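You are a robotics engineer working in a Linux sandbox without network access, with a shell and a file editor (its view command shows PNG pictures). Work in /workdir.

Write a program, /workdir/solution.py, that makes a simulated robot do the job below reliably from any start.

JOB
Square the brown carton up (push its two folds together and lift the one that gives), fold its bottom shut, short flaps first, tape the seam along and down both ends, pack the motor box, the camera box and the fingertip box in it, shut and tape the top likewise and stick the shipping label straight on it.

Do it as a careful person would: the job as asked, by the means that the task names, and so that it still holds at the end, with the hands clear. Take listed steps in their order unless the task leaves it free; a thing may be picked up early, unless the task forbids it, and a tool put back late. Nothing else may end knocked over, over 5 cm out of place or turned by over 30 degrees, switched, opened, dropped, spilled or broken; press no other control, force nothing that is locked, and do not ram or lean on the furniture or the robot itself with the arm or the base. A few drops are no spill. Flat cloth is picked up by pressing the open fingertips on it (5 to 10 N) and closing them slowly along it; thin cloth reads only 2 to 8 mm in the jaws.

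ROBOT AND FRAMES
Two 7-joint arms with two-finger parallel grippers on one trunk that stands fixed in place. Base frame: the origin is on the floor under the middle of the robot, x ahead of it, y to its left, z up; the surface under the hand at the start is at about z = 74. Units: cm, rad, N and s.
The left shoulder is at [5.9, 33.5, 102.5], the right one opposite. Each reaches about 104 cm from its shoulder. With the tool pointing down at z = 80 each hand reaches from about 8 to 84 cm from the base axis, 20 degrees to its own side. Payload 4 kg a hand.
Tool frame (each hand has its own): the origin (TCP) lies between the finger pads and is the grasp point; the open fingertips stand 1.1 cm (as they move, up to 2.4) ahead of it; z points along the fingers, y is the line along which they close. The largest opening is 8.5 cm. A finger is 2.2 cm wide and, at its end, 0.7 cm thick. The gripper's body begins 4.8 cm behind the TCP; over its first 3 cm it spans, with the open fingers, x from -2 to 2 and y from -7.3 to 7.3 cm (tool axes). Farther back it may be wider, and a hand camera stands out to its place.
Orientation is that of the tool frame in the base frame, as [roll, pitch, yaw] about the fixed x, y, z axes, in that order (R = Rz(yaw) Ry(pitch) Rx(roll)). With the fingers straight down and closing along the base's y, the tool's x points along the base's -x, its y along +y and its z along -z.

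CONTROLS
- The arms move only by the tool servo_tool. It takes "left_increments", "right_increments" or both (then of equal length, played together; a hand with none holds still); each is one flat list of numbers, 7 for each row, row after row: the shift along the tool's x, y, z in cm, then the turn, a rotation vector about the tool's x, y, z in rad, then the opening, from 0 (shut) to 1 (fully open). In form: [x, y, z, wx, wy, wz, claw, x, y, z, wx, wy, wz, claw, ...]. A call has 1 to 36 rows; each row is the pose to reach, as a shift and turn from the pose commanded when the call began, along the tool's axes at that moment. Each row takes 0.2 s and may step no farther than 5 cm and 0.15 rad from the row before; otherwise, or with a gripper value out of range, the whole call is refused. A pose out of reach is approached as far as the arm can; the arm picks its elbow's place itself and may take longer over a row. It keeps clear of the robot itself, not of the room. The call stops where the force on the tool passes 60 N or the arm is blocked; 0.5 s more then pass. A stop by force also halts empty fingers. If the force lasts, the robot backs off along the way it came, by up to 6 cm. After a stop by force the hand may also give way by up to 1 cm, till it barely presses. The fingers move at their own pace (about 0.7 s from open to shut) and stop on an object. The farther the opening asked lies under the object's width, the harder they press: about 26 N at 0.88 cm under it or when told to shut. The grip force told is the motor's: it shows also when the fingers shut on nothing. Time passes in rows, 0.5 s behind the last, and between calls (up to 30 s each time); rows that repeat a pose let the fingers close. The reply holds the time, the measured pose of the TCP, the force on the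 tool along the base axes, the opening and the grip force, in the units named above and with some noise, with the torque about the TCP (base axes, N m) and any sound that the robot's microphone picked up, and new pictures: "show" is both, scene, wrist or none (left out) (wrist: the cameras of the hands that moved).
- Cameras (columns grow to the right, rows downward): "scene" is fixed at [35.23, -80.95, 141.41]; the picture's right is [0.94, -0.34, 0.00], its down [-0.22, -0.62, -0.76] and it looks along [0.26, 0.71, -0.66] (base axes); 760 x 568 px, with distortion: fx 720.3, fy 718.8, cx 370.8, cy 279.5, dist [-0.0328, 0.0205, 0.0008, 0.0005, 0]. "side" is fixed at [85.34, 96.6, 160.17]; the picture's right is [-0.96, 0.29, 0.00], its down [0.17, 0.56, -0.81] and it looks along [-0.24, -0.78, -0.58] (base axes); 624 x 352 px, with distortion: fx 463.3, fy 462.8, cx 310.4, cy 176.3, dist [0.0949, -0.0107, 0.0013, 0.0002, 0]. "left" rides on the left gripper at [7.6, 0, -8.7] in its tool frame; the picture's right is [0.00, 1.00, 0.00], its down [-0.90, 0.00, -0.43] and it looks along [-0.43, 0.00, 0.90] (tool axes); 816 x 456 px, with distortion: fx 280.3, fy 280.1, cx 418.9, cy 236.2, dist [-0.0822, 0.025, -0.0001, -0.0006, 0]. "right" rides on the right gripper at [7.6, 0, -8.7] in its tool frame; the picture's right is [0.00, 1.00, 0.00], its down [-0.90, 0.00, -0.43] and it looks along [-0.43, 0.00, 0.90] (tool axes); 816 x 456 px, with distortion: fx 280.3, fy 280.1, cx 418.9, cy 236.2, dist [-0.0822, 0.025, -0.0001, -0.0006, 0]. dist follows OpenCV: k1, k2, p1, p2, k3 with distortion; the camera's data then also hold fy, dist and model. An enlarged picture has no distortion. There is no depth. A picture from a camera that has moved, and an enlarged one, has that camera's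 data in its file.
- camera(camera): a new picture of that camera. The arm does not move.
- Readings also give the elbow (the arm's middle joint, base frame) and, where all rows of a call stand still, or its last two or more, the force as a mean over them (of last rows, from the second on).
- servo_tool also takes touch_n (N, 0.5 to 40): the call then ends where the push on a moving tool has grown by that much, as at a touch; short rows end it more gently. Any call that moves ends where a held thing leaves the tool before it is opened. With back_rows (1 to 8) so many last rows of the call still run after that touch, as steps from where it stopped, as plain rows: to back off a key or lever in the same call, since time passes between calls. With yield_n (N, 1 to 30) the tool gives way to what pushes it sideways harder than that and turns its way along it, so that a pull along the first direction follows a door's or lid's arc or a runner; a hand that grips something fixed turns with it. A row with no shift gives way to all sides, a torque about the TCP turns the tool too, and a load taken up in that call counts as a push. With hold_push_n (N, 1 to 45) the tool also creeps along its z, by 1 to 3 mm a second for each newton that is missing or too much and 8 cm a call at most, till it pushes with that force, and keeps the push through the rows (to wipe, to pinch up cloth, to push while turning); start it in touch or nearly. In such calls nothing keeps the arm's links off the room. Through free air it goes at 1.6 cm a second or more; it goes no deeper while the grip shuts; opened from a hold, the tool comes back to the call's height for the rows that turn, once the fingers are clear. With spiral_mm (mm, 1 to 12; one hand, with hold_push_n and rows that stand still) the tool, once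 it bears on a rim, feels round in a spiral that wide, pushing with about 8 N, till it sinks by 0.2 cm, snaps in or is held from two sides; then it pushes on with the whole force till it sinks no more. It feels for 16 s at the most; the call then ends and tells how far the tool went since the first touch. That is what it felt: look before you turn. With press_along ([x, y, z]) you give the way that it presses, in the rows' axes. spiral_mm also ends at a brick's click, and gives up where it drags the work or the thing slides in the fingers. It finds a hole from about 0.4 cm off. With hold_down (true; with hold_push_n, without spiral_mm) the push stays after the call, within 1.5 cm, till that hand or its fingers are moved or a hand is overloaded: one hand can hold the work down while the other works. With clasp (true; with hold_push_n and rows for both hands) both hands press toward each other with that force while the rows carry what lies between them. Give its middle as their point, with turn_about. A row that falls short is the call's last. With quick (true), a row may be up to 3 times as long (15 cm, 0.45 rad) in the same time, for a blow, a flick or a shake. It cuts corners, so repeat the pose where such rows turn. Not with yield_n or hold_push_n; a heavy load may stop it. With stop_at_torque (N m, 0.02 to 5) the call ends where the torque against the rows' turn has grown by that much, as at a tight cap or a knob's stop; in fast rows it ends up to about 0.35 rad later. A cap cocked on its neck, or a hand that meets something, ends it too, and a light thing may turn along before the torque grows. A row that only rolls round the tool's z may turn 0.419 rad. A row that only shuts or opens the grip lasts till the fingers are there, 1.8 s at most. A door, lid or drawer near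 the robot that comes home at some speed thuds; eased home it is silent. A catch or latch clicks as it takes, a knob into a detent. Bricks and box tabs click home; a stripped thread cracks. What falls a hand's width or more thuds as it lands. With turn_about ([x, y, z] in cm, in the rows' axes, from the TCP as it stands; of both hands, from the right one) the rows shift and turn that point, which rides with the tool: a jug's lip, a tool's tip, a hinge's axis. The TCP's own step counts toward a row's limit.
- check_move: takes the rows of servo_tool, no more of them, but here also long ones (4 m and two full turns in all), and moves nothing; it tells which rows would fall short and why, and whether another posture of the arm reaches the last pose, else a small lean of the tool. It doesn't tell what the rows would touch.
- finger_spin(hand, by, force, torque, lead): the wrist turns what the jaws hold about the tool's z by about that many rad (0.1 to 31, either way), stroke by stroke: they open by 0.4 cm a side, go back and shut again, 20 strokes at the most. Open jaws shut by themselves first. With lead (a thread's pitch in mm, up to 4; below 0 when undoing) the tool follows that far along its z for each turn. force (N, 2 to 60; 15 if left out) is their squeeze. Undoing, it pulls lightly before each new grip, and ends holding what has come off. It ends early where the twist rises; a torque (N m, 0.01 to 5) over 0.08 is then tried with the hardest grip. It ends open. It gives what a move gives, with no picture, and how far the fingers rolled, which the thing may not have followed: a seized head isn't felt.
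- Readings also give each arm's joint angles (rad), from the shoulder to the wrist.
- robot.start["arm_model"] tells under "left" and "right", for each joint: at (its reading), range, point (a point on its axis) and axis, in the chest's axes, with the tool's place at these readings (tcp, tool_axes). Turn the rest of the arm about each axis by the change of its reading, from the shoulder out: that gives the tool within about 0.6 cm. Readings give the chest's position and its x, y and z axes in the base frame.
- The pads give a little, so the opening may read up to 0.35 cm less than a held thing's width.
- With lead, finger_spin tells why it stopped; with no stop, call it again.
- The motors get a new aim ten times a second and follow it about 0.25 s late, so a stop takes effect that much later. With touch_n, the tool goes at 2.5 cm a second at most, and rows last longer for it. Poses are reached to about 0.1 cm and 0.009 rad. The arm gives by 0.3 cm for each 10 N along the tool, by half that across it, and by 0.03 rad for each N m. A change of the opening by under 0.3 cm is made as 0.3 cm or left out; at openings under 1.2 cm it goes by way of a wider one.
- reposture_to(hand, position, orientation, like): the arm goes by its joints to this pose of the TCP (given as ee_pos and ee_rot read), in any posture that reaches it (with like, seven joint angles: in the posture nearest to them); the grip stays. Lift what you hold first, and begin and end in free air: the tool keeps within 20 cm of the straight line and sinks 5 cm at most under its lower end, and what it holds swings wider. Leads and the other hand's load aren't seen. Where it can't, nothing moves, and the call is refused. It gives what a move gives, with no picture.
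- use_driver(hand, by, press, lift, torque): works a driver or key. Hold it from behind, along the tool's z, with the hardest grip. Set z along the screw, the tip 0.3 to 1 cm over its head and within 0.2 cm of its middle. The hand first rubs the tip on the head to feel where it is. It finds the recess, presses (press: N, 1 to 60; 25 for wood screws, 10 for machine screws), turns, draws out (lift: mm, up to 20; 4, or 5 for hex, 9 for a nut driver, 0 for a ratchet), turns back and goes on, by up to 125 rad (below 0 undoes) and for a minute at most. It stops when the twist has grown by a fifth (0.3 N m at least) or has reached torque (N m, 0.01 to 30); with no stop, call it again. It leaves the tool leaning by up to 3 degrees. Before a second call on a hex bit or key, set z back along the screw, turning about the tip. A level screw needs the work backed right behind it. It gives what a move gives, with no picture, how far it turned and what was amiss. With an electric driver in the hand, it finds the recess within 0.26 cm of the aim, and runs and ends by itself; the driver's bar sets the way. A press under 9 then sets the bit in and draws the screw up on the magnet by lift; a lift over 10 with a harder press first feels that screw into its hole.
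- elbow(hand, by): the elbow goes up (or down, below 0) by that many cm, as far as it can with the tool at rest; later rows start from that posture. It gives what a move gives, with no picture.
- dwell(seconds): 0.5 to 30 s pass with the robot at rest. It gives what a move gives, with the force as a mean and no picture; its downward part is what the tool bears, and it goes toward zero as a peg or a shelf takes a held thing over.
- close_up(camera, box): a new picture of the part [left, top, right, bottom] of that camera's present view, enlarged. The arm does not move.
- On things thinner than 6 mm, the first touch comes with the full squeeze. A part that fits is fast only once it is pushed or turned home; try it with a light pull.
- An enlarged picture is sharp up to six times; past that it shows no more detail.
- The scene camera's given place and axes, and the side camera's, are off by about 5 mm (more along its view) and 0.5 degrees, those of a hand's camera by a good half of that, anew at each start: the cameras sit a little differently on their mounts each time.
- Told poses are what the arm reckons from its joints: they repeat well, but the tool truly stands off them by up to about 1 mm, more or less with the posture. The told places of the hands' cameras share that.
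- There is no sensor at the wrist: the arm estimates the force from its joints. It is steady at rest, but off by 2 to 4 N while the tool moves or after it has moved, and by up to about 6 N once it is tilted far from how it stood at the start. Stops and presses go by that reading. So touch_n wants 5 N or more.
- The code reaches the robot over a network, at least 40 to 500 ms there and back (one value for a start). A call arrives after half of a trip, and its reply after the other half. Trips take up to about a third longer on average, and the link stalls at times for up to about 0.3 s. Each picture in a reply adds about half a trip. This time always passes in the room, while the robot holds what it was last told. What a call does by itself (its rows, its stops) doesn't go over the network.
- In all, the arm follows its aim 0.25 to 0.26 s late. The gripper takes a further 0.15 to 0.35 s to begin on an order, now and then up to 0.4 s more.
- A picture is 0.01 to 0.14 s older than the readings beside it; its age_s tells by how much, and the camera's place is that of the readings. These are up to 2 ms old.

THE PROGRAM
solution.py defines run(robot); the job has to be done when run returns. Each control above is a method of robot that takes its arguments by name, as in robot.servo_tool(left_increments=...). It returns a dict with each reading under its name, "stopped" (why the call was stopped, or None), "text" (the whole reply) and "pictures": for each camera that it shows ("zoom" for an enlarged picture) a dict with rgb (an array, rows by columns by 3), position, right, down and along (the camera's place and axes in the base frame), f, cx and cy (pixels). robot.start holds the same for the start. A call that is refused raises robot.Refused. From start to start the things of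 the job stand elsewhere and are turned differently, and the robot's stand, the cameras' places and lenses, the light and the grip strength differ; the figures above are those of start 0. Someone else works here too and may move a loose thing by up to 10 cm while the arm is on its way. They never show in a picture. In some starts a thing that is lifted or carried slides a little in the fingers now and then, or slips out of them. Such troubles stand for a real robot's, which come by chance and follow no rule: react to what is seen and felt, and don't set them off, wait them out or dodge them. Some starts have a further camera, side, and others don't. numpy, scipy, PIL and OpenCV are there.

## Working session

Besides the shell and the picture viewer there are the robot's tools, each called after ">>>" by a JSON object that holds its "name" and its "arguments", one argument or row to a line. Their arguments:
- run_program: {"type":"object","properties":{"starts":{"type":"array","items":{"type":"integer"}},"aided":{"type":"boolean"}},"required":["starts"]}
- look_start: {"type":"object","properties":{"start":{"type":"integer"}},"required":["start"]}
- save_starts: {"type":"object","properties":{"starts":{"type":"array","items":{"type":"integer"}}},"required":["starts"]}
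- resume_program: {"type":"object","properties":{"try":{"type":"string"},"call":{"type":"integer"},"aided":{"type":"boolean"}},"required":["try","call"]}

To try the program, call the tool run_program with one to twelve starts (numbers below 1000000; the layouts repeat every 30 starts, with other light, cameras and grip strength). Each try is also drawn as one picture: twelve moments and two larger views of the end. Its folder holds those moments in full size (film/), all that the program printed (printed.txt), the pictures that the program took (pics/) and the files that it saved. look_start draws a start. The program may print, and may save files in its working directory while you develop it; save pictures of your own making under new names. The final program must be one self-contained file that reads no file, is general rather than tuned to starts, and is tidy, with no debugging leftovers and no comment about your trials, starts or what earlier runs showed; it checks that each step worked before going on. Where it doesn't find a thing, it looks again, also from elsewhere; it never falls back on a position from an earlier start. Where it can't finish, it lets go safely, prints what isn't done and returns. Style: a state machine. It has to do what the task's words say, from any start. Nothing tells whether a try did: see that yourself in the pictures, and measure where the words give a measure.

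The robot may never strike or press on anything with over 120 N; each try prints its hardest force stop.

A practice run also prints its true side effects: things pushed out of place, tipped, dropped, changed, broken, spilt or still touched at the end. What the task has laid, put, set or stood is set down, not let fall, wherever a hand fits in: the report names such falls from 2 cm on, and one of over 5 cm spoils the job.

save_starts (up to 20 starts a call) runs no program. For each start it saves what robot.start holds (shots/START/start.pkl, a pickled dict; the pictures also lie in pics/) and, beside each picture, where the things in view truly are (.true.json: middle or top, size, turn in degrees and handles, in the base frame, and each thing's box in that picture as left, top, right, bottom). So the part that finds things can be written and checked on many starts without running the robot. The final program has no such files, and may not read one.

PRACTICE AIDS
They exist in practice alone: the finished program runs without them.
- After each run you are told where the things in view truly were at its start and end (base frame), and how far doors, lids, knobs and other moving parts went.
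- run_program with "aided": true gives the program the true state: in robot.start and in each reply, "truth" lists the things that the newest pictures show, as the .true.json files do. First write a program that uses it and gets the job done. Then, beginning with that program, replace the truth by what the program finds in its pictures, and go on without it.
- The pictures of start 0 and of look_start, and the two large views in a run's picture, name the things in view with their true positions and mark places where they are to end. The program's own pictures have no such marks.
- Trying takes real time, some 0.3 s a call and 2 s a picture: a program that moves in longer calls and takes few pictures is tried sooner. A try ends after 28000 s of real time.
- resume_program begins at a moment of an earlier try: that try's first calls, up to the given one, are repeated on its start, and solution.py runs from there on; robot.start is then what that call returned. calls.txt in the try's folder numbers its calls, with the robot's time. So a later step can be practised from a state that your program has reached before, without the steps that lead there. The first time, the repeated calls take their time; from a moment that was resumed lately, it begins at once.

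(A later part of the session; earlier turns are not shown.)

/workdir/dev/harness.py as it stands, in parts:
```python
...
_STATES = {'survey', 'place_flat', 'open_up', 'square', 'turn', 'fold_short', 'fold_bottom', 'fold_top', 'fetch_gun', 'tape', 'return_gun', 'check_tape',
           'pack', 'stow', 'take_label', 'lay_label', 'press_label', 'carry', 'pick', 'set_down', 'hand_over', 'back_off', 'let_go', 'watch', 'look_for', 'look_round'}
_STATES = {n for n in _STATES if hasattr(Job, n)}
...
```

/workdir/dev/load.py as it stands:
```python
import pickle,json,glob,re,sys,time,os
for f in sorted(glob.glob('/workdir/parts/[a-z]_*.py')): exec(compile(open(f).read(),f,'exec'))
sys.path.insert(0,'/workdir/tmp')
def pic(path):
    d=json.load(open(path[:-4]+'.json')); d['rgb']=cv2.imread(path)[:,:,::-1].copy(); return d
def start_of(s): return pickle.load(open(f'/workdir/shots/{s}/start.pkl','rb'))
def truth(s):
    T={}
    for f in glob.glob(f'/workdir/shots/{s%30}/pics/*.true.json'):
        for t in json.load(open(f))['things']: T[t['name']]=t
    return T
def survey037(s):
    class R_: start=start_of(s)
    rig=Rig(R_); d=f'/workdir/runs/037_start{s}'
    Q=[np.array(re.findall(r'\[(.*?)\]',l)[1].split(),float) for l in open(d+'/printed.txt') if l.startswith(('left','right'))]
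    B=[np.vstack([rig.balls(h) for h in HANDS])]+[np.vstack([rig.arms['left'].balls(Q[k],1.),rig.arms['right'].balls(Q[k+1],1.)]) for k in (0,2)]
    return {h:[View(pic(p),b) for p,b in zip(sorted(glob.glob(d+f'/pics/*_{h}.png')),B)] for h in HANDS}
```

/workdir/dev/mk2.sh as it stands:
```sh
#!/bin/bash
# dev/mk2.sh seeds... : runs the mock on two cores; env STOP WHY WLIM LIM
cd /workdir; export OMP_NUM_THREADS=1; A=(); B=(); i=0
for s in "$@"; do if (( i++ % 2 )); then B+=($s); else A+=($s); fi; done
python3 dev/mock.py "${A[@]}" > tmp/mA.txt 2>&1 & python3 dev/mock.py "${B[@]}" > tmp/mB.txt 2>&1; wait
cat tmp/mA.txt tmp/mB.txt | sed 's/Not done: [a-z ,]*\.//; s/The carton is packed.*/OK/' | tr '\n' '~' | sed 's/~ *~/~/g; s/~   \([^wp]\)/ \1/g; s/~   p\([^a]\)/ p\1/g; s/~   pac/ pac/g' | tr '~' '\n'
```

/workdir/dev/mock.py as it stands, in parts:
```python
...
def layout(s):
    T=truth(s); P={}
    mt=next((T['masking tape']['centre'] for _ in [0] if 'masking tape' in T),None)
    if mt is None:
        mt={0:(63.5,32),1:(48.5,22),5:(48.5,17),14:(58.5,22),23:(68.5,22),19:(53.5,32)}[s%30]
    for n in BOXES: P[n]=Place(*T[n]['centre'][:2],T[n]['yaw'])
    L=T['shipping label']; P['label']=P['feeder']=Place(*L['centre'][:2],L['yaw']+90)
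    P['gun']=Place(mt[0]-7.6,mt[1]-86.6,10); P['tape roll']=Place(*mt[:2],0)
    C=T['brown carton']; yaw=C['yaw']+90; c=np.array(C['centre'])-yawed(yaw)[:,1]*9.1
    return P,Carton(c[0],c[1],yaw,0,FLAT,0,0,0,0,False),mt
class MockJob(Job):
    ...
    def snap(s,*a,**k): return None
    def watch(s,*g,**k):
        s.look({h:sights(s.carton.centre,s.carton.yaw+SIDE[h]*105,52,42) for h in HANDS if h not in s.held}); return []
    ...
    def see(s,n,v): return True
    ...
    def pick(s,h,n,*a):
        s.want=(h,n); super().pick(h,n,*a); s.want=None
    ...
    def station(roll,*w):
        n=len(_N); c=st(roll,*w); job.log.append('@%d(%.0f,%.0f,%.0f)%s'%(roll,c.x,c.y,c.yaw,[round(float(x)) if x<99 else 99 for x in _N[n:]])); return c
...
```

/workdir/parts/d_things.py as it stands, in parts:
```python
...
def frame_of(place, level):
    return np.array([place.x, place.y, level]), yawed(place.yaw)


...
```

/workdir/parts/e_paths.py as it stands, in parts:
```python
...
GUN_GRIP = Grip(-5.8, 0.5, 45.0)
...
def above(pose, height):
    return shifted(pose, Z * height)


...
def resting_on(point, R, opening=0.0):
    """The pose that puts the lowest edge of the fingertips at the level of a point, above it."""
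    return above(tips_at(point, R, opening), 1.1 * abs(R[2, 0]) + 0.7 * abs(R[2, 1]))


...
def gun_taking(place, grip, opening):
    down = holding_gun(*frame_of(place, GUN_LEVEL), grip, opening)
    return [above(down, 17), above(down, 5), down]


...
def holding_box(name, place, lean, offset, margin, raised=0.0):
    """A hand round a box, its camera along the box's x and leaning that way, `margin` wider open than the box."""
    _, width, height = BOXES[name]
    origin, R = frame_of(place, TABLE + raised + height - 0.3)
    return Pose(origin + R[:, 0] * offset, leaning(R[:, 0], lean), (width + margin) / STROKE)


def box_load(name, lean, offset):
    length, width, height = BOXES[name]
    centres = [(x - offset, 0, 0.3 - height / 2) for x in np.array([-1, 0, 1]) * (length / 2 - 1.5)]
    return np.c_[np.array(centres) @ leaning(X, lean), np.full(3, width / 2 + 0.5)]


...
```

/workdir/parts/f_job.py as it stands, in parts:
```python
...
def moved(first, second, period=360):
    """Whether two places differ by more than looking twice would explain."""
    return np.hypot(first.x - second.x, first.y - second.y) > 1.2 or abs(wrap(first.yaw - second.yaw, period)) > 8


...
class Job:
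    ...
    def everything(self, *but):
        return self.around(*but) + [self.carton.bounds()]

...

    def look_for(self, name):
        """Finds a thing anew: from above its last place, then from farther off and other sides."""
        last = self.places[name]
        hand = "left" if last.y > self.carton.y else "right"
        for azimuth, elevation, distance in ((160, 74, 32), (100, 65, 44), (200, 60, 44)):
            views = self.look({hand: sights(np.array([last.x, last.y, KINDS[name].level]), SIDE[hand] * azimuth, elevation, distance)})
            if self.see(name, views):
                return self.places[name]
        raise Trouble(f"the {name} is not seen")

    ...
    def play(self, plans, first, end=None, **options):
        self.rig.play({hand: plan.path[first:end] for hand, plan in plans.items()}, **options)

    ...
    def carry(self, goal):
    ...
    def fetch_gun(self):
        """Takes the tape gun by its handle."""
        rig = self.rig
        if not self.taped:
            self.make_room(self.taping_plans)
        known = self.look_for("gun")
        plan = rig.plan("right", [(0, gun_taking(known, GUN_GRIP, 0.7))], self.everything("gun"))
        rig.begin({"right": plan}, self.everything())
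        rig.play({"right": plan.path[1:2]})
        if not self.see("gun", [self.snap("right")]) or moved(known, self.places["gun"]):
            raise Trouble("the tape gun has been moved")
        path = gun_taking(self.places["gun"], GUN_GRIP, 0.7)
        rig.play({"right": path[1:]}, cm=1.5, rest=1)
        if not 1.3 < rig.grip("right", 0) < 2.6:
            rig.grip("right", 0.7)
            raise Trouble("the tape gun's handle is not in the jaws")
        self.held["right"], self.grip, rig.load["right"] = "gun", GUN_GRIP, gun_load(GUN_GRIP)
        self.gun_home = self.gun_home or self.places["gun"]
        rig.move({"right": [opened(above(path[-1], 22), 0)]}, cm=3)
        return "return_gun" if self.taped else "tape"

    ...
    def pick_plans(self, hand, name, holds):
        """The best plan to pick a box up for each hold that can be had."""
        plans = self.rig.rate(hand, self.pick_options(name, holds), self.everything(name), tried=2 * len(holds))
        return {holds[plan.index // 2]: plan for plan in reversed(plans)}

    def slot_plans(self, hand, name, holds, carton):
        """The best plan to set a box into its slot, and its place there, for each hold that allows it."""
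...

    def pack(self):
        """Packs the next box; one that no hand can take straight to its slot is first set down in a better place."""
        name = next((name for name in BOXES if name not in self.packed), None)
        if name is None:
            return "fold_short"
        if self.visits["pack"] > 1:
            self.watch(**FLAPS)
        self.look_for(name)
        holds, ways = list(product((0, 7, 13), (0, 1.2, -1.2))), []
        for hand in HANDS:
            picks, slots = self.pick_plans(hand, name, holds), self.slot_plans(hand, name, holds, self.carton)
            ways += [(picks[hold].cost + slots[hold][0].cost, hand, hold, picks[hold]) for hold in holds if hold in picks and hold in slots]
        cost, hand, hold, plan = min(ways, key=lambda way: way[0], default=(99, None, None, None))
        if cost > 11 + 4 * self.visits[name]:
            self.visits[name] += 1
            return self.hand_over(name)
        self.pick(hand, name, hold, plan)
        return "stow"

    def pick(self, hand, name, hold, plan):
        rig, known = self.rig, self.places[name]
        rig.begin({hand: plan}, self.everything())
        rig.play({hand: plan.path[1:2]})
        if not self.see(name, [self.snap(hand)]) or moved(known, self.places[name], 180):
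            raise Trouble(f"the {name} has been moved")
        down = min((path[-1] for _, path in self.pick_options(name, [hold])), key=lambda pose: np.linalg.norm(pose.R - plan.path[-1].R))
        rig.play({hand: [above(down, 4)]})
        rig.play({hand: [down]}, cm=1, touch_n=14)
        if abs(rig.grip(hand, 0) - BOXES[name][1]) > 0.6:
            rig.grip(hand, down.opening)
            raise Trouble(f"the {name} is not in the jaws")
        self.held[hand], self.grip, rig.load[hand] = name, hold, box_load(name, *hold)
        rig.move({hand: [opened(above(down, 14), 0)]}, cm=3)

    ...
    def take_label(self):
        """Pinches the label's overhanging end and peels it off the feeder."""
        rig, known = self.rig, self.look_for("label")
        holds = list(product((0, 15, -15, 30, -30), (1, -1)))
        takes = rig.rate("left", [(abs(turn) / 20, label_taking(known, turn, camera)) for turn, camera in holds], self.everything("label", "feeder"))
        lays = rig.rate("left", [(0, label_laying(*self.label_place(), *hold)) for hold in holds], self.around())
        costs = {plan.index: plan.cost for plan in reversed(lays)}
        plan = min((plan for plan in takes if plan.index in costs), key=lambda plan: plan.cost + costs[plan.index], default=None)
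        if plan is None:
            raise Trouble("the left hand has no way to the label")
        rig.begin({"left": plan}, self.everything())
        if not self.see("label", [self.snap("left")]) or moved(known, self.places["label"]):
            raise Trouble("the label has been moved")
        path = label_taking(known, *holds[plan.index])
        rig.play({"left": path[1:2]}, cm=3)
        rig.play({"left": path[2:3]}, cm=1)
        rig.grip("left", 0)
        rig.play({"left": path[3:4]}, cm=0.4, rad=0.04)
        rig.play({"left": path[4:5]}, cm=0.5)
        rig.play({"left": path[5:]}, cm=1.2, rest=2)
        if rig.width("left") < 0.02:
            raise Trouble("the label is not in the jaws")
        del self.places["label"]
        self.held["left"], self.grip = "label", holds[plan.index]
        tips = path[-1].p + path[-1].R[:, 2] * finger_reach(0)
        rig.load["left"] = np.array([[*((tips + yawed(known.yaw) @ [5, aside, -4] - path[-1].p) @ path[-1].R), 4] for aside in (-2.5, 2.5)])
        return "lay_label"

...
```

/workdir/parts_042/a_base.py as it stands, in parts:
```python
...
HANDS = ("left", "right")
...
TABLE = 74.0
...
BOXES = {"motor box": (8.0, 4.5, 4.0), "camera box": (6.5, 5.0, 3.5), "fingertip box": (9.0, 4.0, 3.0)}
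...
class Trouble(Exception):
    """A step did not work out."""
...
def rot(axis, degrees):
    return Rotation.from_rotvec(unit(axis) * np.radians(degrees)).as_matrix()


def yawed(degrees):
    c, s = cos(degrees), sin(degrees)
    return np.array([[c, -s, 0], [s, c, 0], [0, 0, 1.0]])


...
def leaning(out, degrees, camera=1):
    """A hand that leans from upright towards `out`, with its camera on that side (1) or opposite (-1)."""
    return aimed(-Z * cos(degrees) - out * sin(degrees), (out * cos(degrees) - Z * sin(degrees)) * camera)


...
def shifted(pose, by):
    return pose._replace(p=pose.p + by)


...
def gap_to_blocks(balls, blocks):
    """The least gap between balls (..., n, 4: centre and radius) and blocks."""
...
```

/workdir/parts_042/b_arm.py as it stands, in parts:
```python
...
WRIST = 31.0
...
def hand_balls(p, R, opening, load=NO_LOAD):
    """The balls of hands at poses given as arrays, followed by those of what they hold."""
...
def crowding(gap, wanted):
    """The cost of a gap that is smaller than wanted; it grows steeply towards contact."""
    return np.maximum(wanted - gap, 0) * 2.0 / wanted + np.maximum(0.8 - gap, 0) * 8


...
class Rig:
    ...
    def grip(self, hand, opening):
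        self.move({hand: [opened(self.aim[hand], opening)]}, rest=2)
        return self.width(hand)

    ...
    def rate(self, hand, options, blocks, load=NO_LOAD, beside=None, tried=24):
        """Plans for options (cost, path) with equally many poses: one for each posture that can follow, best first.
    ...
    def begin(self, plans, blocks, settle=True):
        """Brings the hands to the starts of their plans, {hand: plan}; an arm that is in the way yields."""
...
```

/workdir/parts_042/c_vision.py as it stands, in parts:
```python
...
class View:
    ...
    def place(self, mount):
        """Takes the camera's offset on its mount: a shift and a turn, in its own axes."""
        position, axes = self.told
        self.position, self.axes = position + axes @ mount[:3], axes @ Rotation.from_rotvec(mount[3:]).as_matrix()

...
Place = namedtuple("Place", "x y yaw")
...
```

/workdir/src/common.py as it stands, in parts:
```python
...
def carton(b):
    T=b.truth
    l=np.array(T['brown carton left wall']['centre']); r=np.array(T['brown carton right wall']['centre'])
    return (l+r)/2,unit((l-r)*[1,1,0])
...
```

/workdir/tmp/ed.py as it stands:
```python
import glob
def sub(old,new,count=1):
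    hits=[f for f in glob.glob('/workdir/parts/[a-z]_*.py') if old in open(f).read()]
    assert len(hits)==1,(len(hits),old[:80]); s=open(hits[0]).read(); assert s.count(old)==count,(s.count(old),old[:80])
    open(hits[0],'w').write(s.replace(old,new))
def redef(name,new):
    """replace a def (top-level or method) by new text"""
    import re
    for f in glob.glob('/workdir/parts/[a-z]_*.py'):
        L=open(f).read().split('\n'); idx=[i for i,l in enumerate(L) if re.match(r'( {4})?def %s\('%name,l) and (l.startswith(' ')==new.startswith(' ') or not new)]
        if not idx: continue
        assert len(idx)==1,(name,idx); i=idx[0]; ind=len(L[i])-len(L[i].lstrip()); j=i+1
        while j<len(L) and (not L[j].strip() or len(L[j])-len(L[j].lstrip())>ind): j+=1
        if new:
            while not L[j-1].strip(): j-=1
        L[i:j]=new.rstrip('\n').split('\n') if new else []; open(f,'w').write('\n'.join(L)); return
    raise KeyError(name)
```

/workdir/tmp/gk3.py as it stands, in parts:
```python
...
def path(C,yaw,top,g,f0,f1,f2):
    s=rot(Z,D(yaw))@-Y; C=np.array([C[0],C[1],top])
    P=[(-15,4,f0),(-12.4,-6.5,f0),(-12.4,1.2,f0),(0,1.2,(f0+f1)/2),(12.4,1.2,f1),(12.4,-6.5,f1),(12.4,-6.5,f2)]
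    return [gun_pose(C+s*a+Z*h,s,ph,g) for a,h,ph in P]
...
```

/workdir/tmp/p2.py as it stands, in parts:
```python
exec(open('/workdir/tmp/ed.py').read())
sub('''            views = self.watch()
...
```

View /workdir/tmp/v.png

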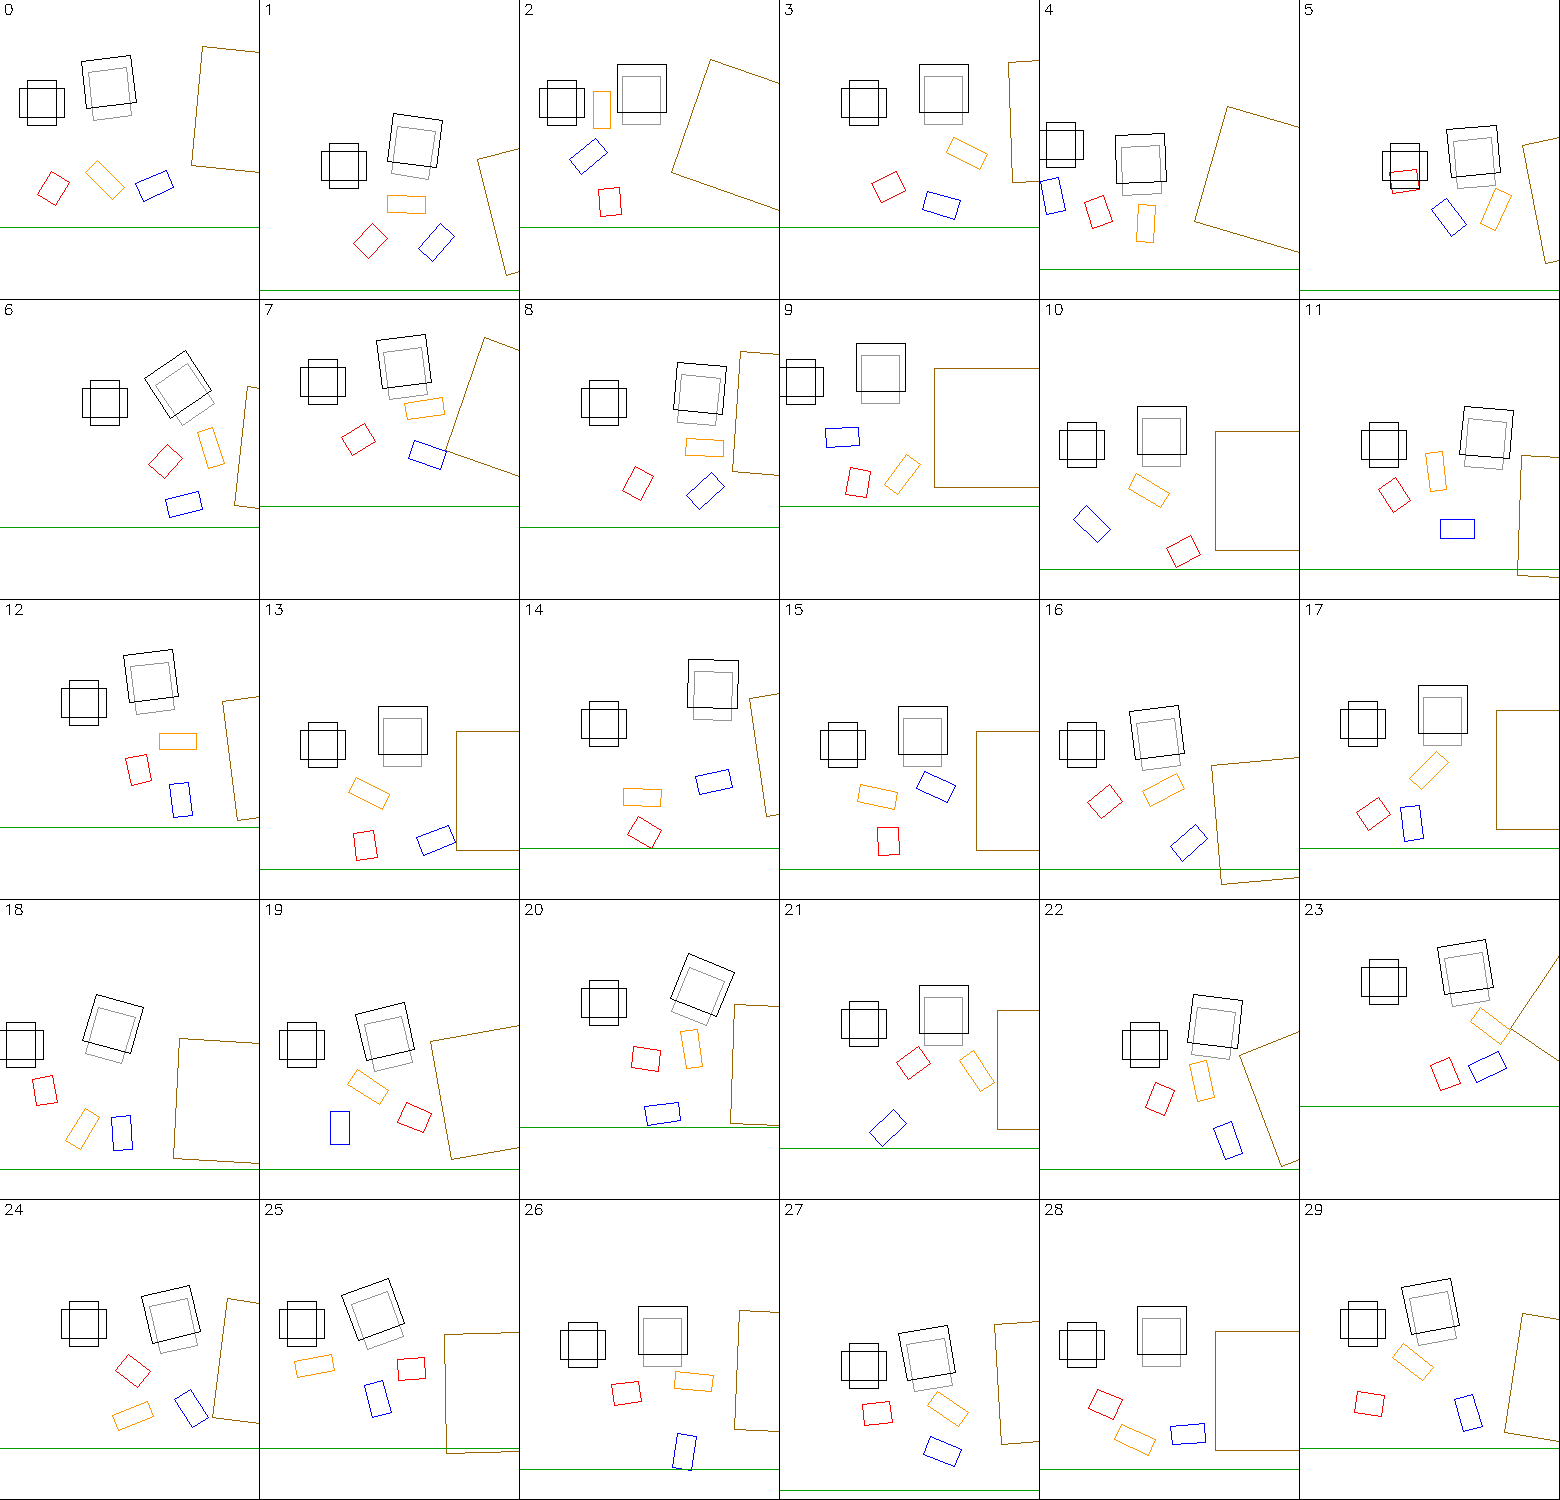

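```bash
cd /workdir && cat > tmp/p3.py <<'E'
exec(open('/workdir/tmp/ed.py').read())
redef('hand_over','''    def pull_free(self, name, takers):
        """Draws a box along, by a fingertip on its top, to a spot where one of the hands named can take it."""
        rig, place, (length, width, height) = self.rig, self.places[name], BOXES[name]
        blocks, (origin, R) = self.everything(name), frame_of(place, TABLE + height)
        shifts = np.array([yawed(way) @ X * reach for way in range(0, 360, 20) for reach in (4, 7, 11, 16)])
        rim = origin - Z + np.array(list(product(np.linspace(-0.5, 0.5, 5) * length, (-width / 2, 0, width / 2), (0,)))) @ R.T
        swept = rim + shifts[:, None, None] * np.linspace(0, 1, 9)[:, None, None]
        gaps = gap_to_blocks(np.pad(swept, [(0, 0)] * 3 + [(0, 1)]), blocks)
        costs = np.where((gaps.min(1) > np.minimum(gaps[:, 0] - 0.1, 0.7)) & (swept[:, -1, :, 0].min(1) > self.bench.front + 2), 0, np.inf)
        grips = [holding_box(name, place._replace(yaw=place.yaw + turn), 0, 0, 1.8) for turn in (0, 180)]
        costs += crowding(np.max([gap_to_blocks(hand_balls(grip.p + shifts, grip.R, grip.opening), blocks) for grip in grips], 0), 3.5)
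        spans = np.min([np.linalg.norm(origin + shifts + Z * WRIST - rig.arms[hand].shoulder, axis=1) for hand in takers], 0)
        costs += np.maximum(spans - 60, 0) / 3 + np.maximum(36 - spans, 0) / 3 + np.linalg.norm(shifts, axis=1) / 15
        options = [(costs[k] + cost, path) for k in np.argsort(costs)[:3] for cost, path in pull_options(origin, shifts[k]) if costs[k] < np.inf]
        ways = [(plan, hand) for hand in HANDS if options for plan in rig.rate(hand, options, blocks)[:1]]
        if not ways:
            raise Trouble(f"no hand can get at the {name}")
        plan, hand = min(ways, key=lambda way: way[0].cost)
        rig.begin({hand: plan}, self.everything())
        self.make_sure(name, hand)
        self.play({hand: plan}, 1, 2)
        self.play({hand: plan}, 2, 3, cm=0.4, rest=1)
        self.play({hand: plan}, 3, 4, cm=0.8)
        self.places[name] = Place(*(origin + plan.path[3].p - plan.path[2].p)[:2], place.yaw)
        self.play({hand: plan}, 4)
''')
sub('''def box_load(''','''def pull_options(point, shift):
    """A fingertip presses on a point and draws it along."""
    options = []
    for (way, lean), roll in product([(0, 0), *product((90, 135, 180, 225, 270), (25,))], range(0, 360, 45)):
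        down = resting_on(point - Z * 0.35, leaning(yawed(way) @ X, lean) @ rot(Z, roll))
        options.append((lean / 25, [above(down, 12), above(down, 1.5), down, shifted(down, shift), shifted(down, shift + Z * 12)]))
    return options


def box_load(''')
sub('''    def look_for(self, name):''','''    def make_sure(self, name, hand):
        """A last look from where a hand stands ready: the thing must still be where it was found."""
        known = self.places[name]
        if not self.see(name, [self.snap(hand)]) or moved(known, self.places[name], 180 if name in BOXES else 360):
            raise Trouble(f"the {name} has been moved")

    def look_for(self, name):''')
sub('''        if not self.see("gun", [self.snap("right")]) or moved(known, self.places["gun"]):
            raise Trouble("the tape gun has been moved")
''','''        self.make_sure("gun", "right")
''')
sub('''        known = self.look_for("gun")
        plan = rig.plan("right", [(0, gun_taking(known, GUN_GRIP, 0.7))]''','''        plan = rig.plan("right", [(0, gun_taking(self.look_for("gun"), GUN_GRIP, 0.7))]''')
sub('''        if not self.see(name, [self.snap(hand)]) or moved(known, self.places[name], 180):
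            raise Trouble(f"the {name} has been moved")
''','''        self.make_sure(name, hand)
''')
sub('''        rig, known = self.rig, self.places[name]
        rig.begin({hand: plan}''','''        rig = self.rig
        rig.begin({hand: plan}''')
sub('''        if not self.see("label", [self.snap("left")]) or moved(known, self.places["label"]):
            raise Trouble("the label has been moved")
''','''        self.make_sure("label", "left")
''')
redef('pack','''    def pack(self):
        """Picks the next box up; one that no hand can take straight to its slot is first drawn to a better place."""
        name = next((name for name in BOXES if name not in self.packed), None)
        if name is None:
            return "fold_short"
        if self.visits["pack"] > 1:
            self.watch(**FLAPS)
        self.look_for(name)
        holds = list(product((0, 7, 13), (0, 1.2, -1.2)))
        slots = {hand: self.slot_plans(hand, name, holds, self.carton) for hand in HANDS}
        easiest = {hand: min(plan.cost for plan, _ in slots[hand].values()) for hand in HANDS if slots[hand]}
        if not easiest:
            self.carry(self.station(self.carton.roll, self.packing_plans))
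            return "pack"
        ways = [(plan.cost + slots[hand][hold][0].cost, hand, hold, plan)
                for hand in easiest for hold, plan in self.pick_plans(hand, name, holds).items() if hold in slots[hand]]
        cost, hand, hold, plan = min(ways, key=lambda way: way[0], default=(np.inf, None, None, None))
        if cost > min(easiest.values()) + 7 + 5 * self.visits[name]:
            self.visits[name] += 1
            self.pull_free(name, [hand for hand in easiest if easiest[hand] < min(easiest.values()) + 3])
            return "pack"
        self.pick(hand, name, hold, plan)
        return "stow"
''')
E
python3 tmp/p3.py; sed -i "s/5:(48.5,17)/5:(48.5,27)/" dev/mock.py; sed -i "s/'hand_over'/'pull_free'/g" dev/harness.py; time LIM=4.5 WHY=squaring_plans dev/mk2.sh 2 7 4 16 | cut -c1-700
```

```text
== 2 OK @90(50,-18,16)[13] @0(48,-18,16)[2] @-90(50,-18,16)[23, 27, 99, 99, 99, 99, 26, 99] pull_free.l2:4.7 sim 913 s, 340 calls, cpu 81
== 4    why ['squaring_plans'] left cost 7.1 opt 21 gap 0.3 step 2.0 block 0.3 [37. -7. 79.] [ 9. 17.  0.] ball 12 [31. -6. 78.  1.] beside 99.0 strain 0.0 reach 40-41 [ 1.2  0.6 -0.6  2.   1.2  1.2  0.6]
   why ['squaring_plans'] left cost 7.1 opt 21 gap 0.3 step 2.0 block 0.3 [ 36. -10.  79.] [ 9. 17.  0.] ball 12 [30. -8. 78.  1.] beside 99.0 strain 0.0 reach 43-44 [ 1.3  0.7 -0.6  1.9  1.2  1.3  0.6]
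   why ['squaring_plans'] left cost 7.3 opt 21 gap 0.3 step 2.0 block 0.3 [30. -8. 79.] [ 9. 17.  0.] ball 12 [24. -8. 78.  1.] beside 99.0 strain 0.0 reach 48-52 [-1.8 -0.8  2.6  1.6  1.   1.5  0.6]
square: the left arm finds no way there 
   sim 75 s, 26 calls, cpu 42
== 7 OK @90(54,-18,16)[24, 99, 99, 99, 16, 99, 99, 99] @0(48,-24,8)[2] @-90(54,-24,16)[29, 99, 99, 99, 36, 99, 99, 99] sim 923 s, 338 calls, cpu 84
== 16    why ['squaring_plans'] left cost 8.4 opt 2 gap 0.2 step 2.0 block 0.2 [ -4.   0. 125.] [  7.   7. 110.] ball 38 [-13.  -7.  91.   5.] beside 99.0 strain 0.0 reach 50-52 [-0.6 -1.6 -1.4  1.7 -0.9  0.9 -0.8]
   why ['squaring_plans'] left cost [] opt 3 gap -1.0 step 1.0 block 1.6 [ 26. -15.  79.] [ 9. 17.  0.] ball 3 [ 21. -20.  79.   1.] beside 99.0 strain 0.1 reach 56-58 [ 1.4  1.  -0.8  1.3  1.3  1.7  0.7]
   why ['squaring_plans'] left cost [] opt 21 gap -1.0 step 14.0 block -1.0 [ -4.   0. 125.] [  7.   7. 110.] ball 40 [  3.  -4. 126.   5.] beside 99.0 strain 0.8 reach 55-58 [ 1.4  1.  -0.8  1.3  1.1  1.8  0.5]
square: the left arm finds no way there 
   sim 72 s, 24 calls, cpu 29
real	2m3.656s
user	3m50.150s
sys	0m4.399s
```

```bash
cd /workdir; ls; wc -l parts/*.py; cat mk.sh; cat dev/mk2.sh
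```

```text
__pycache__
dev
mk.sh
parts
parts_042
pics
runs
shots
solution.py
src
start0
tmp
   144 parts/a_base.py
   385 parts/b_arm.py
   251 parts/c_vision.py
   212 parts/d_things.py
   260 parts/e_paths.py
   841 parts/f_job.py
  2093 total
#!/bin/bash
# ./mk.sh [statefile|-] [stop_at]   builds solution.py with the dev harness
cd /workdir; cat parts/[a-z]_*.py dev/harness.py > solution.py
if [ -n "$1" ] && [ "$1" != - ]; then python3 -c "import sys;print('RESUME =',repr(open(sys.argv[1]).read()))" $1 >> solution.py; fi
if [ -n "$2" ]; then echo "STOP_AT = '$2'" >> solution.py; fi
python3 -m py_compile solution.py && echo built
#!/bin/bash
# dev/mk2.sh seeds... : runs the mock on two cores; env STOP WHY WLIM LIM
cd /workdir; export OMP_NUM_THREADS=1; A=(); B=(); i=0
for s in "$@"; do if (( i++ % 2 )); then B+=($s); else A+=($s); fi; done
python3 dev/mock.py "${A[@]}" > tmp/mA.txt 2>&1 & python3 dev/mock.py "${B[@]}" > tmp/mB.txt 2>&1; wait
cat tmp/mA.txt tmp/mB.txt | sed 's/Not done: [a-z ,]*\.//; s/The carton is packed.*/OK/' | tr '\n' '~' | sed 's/~ *~/~/g; s/~   \([^wp]\)/ \1/g; s/~   p\([^a]\)/ p\1/g; s/~   pac/ pac/g' | tr '~' '\n'
```

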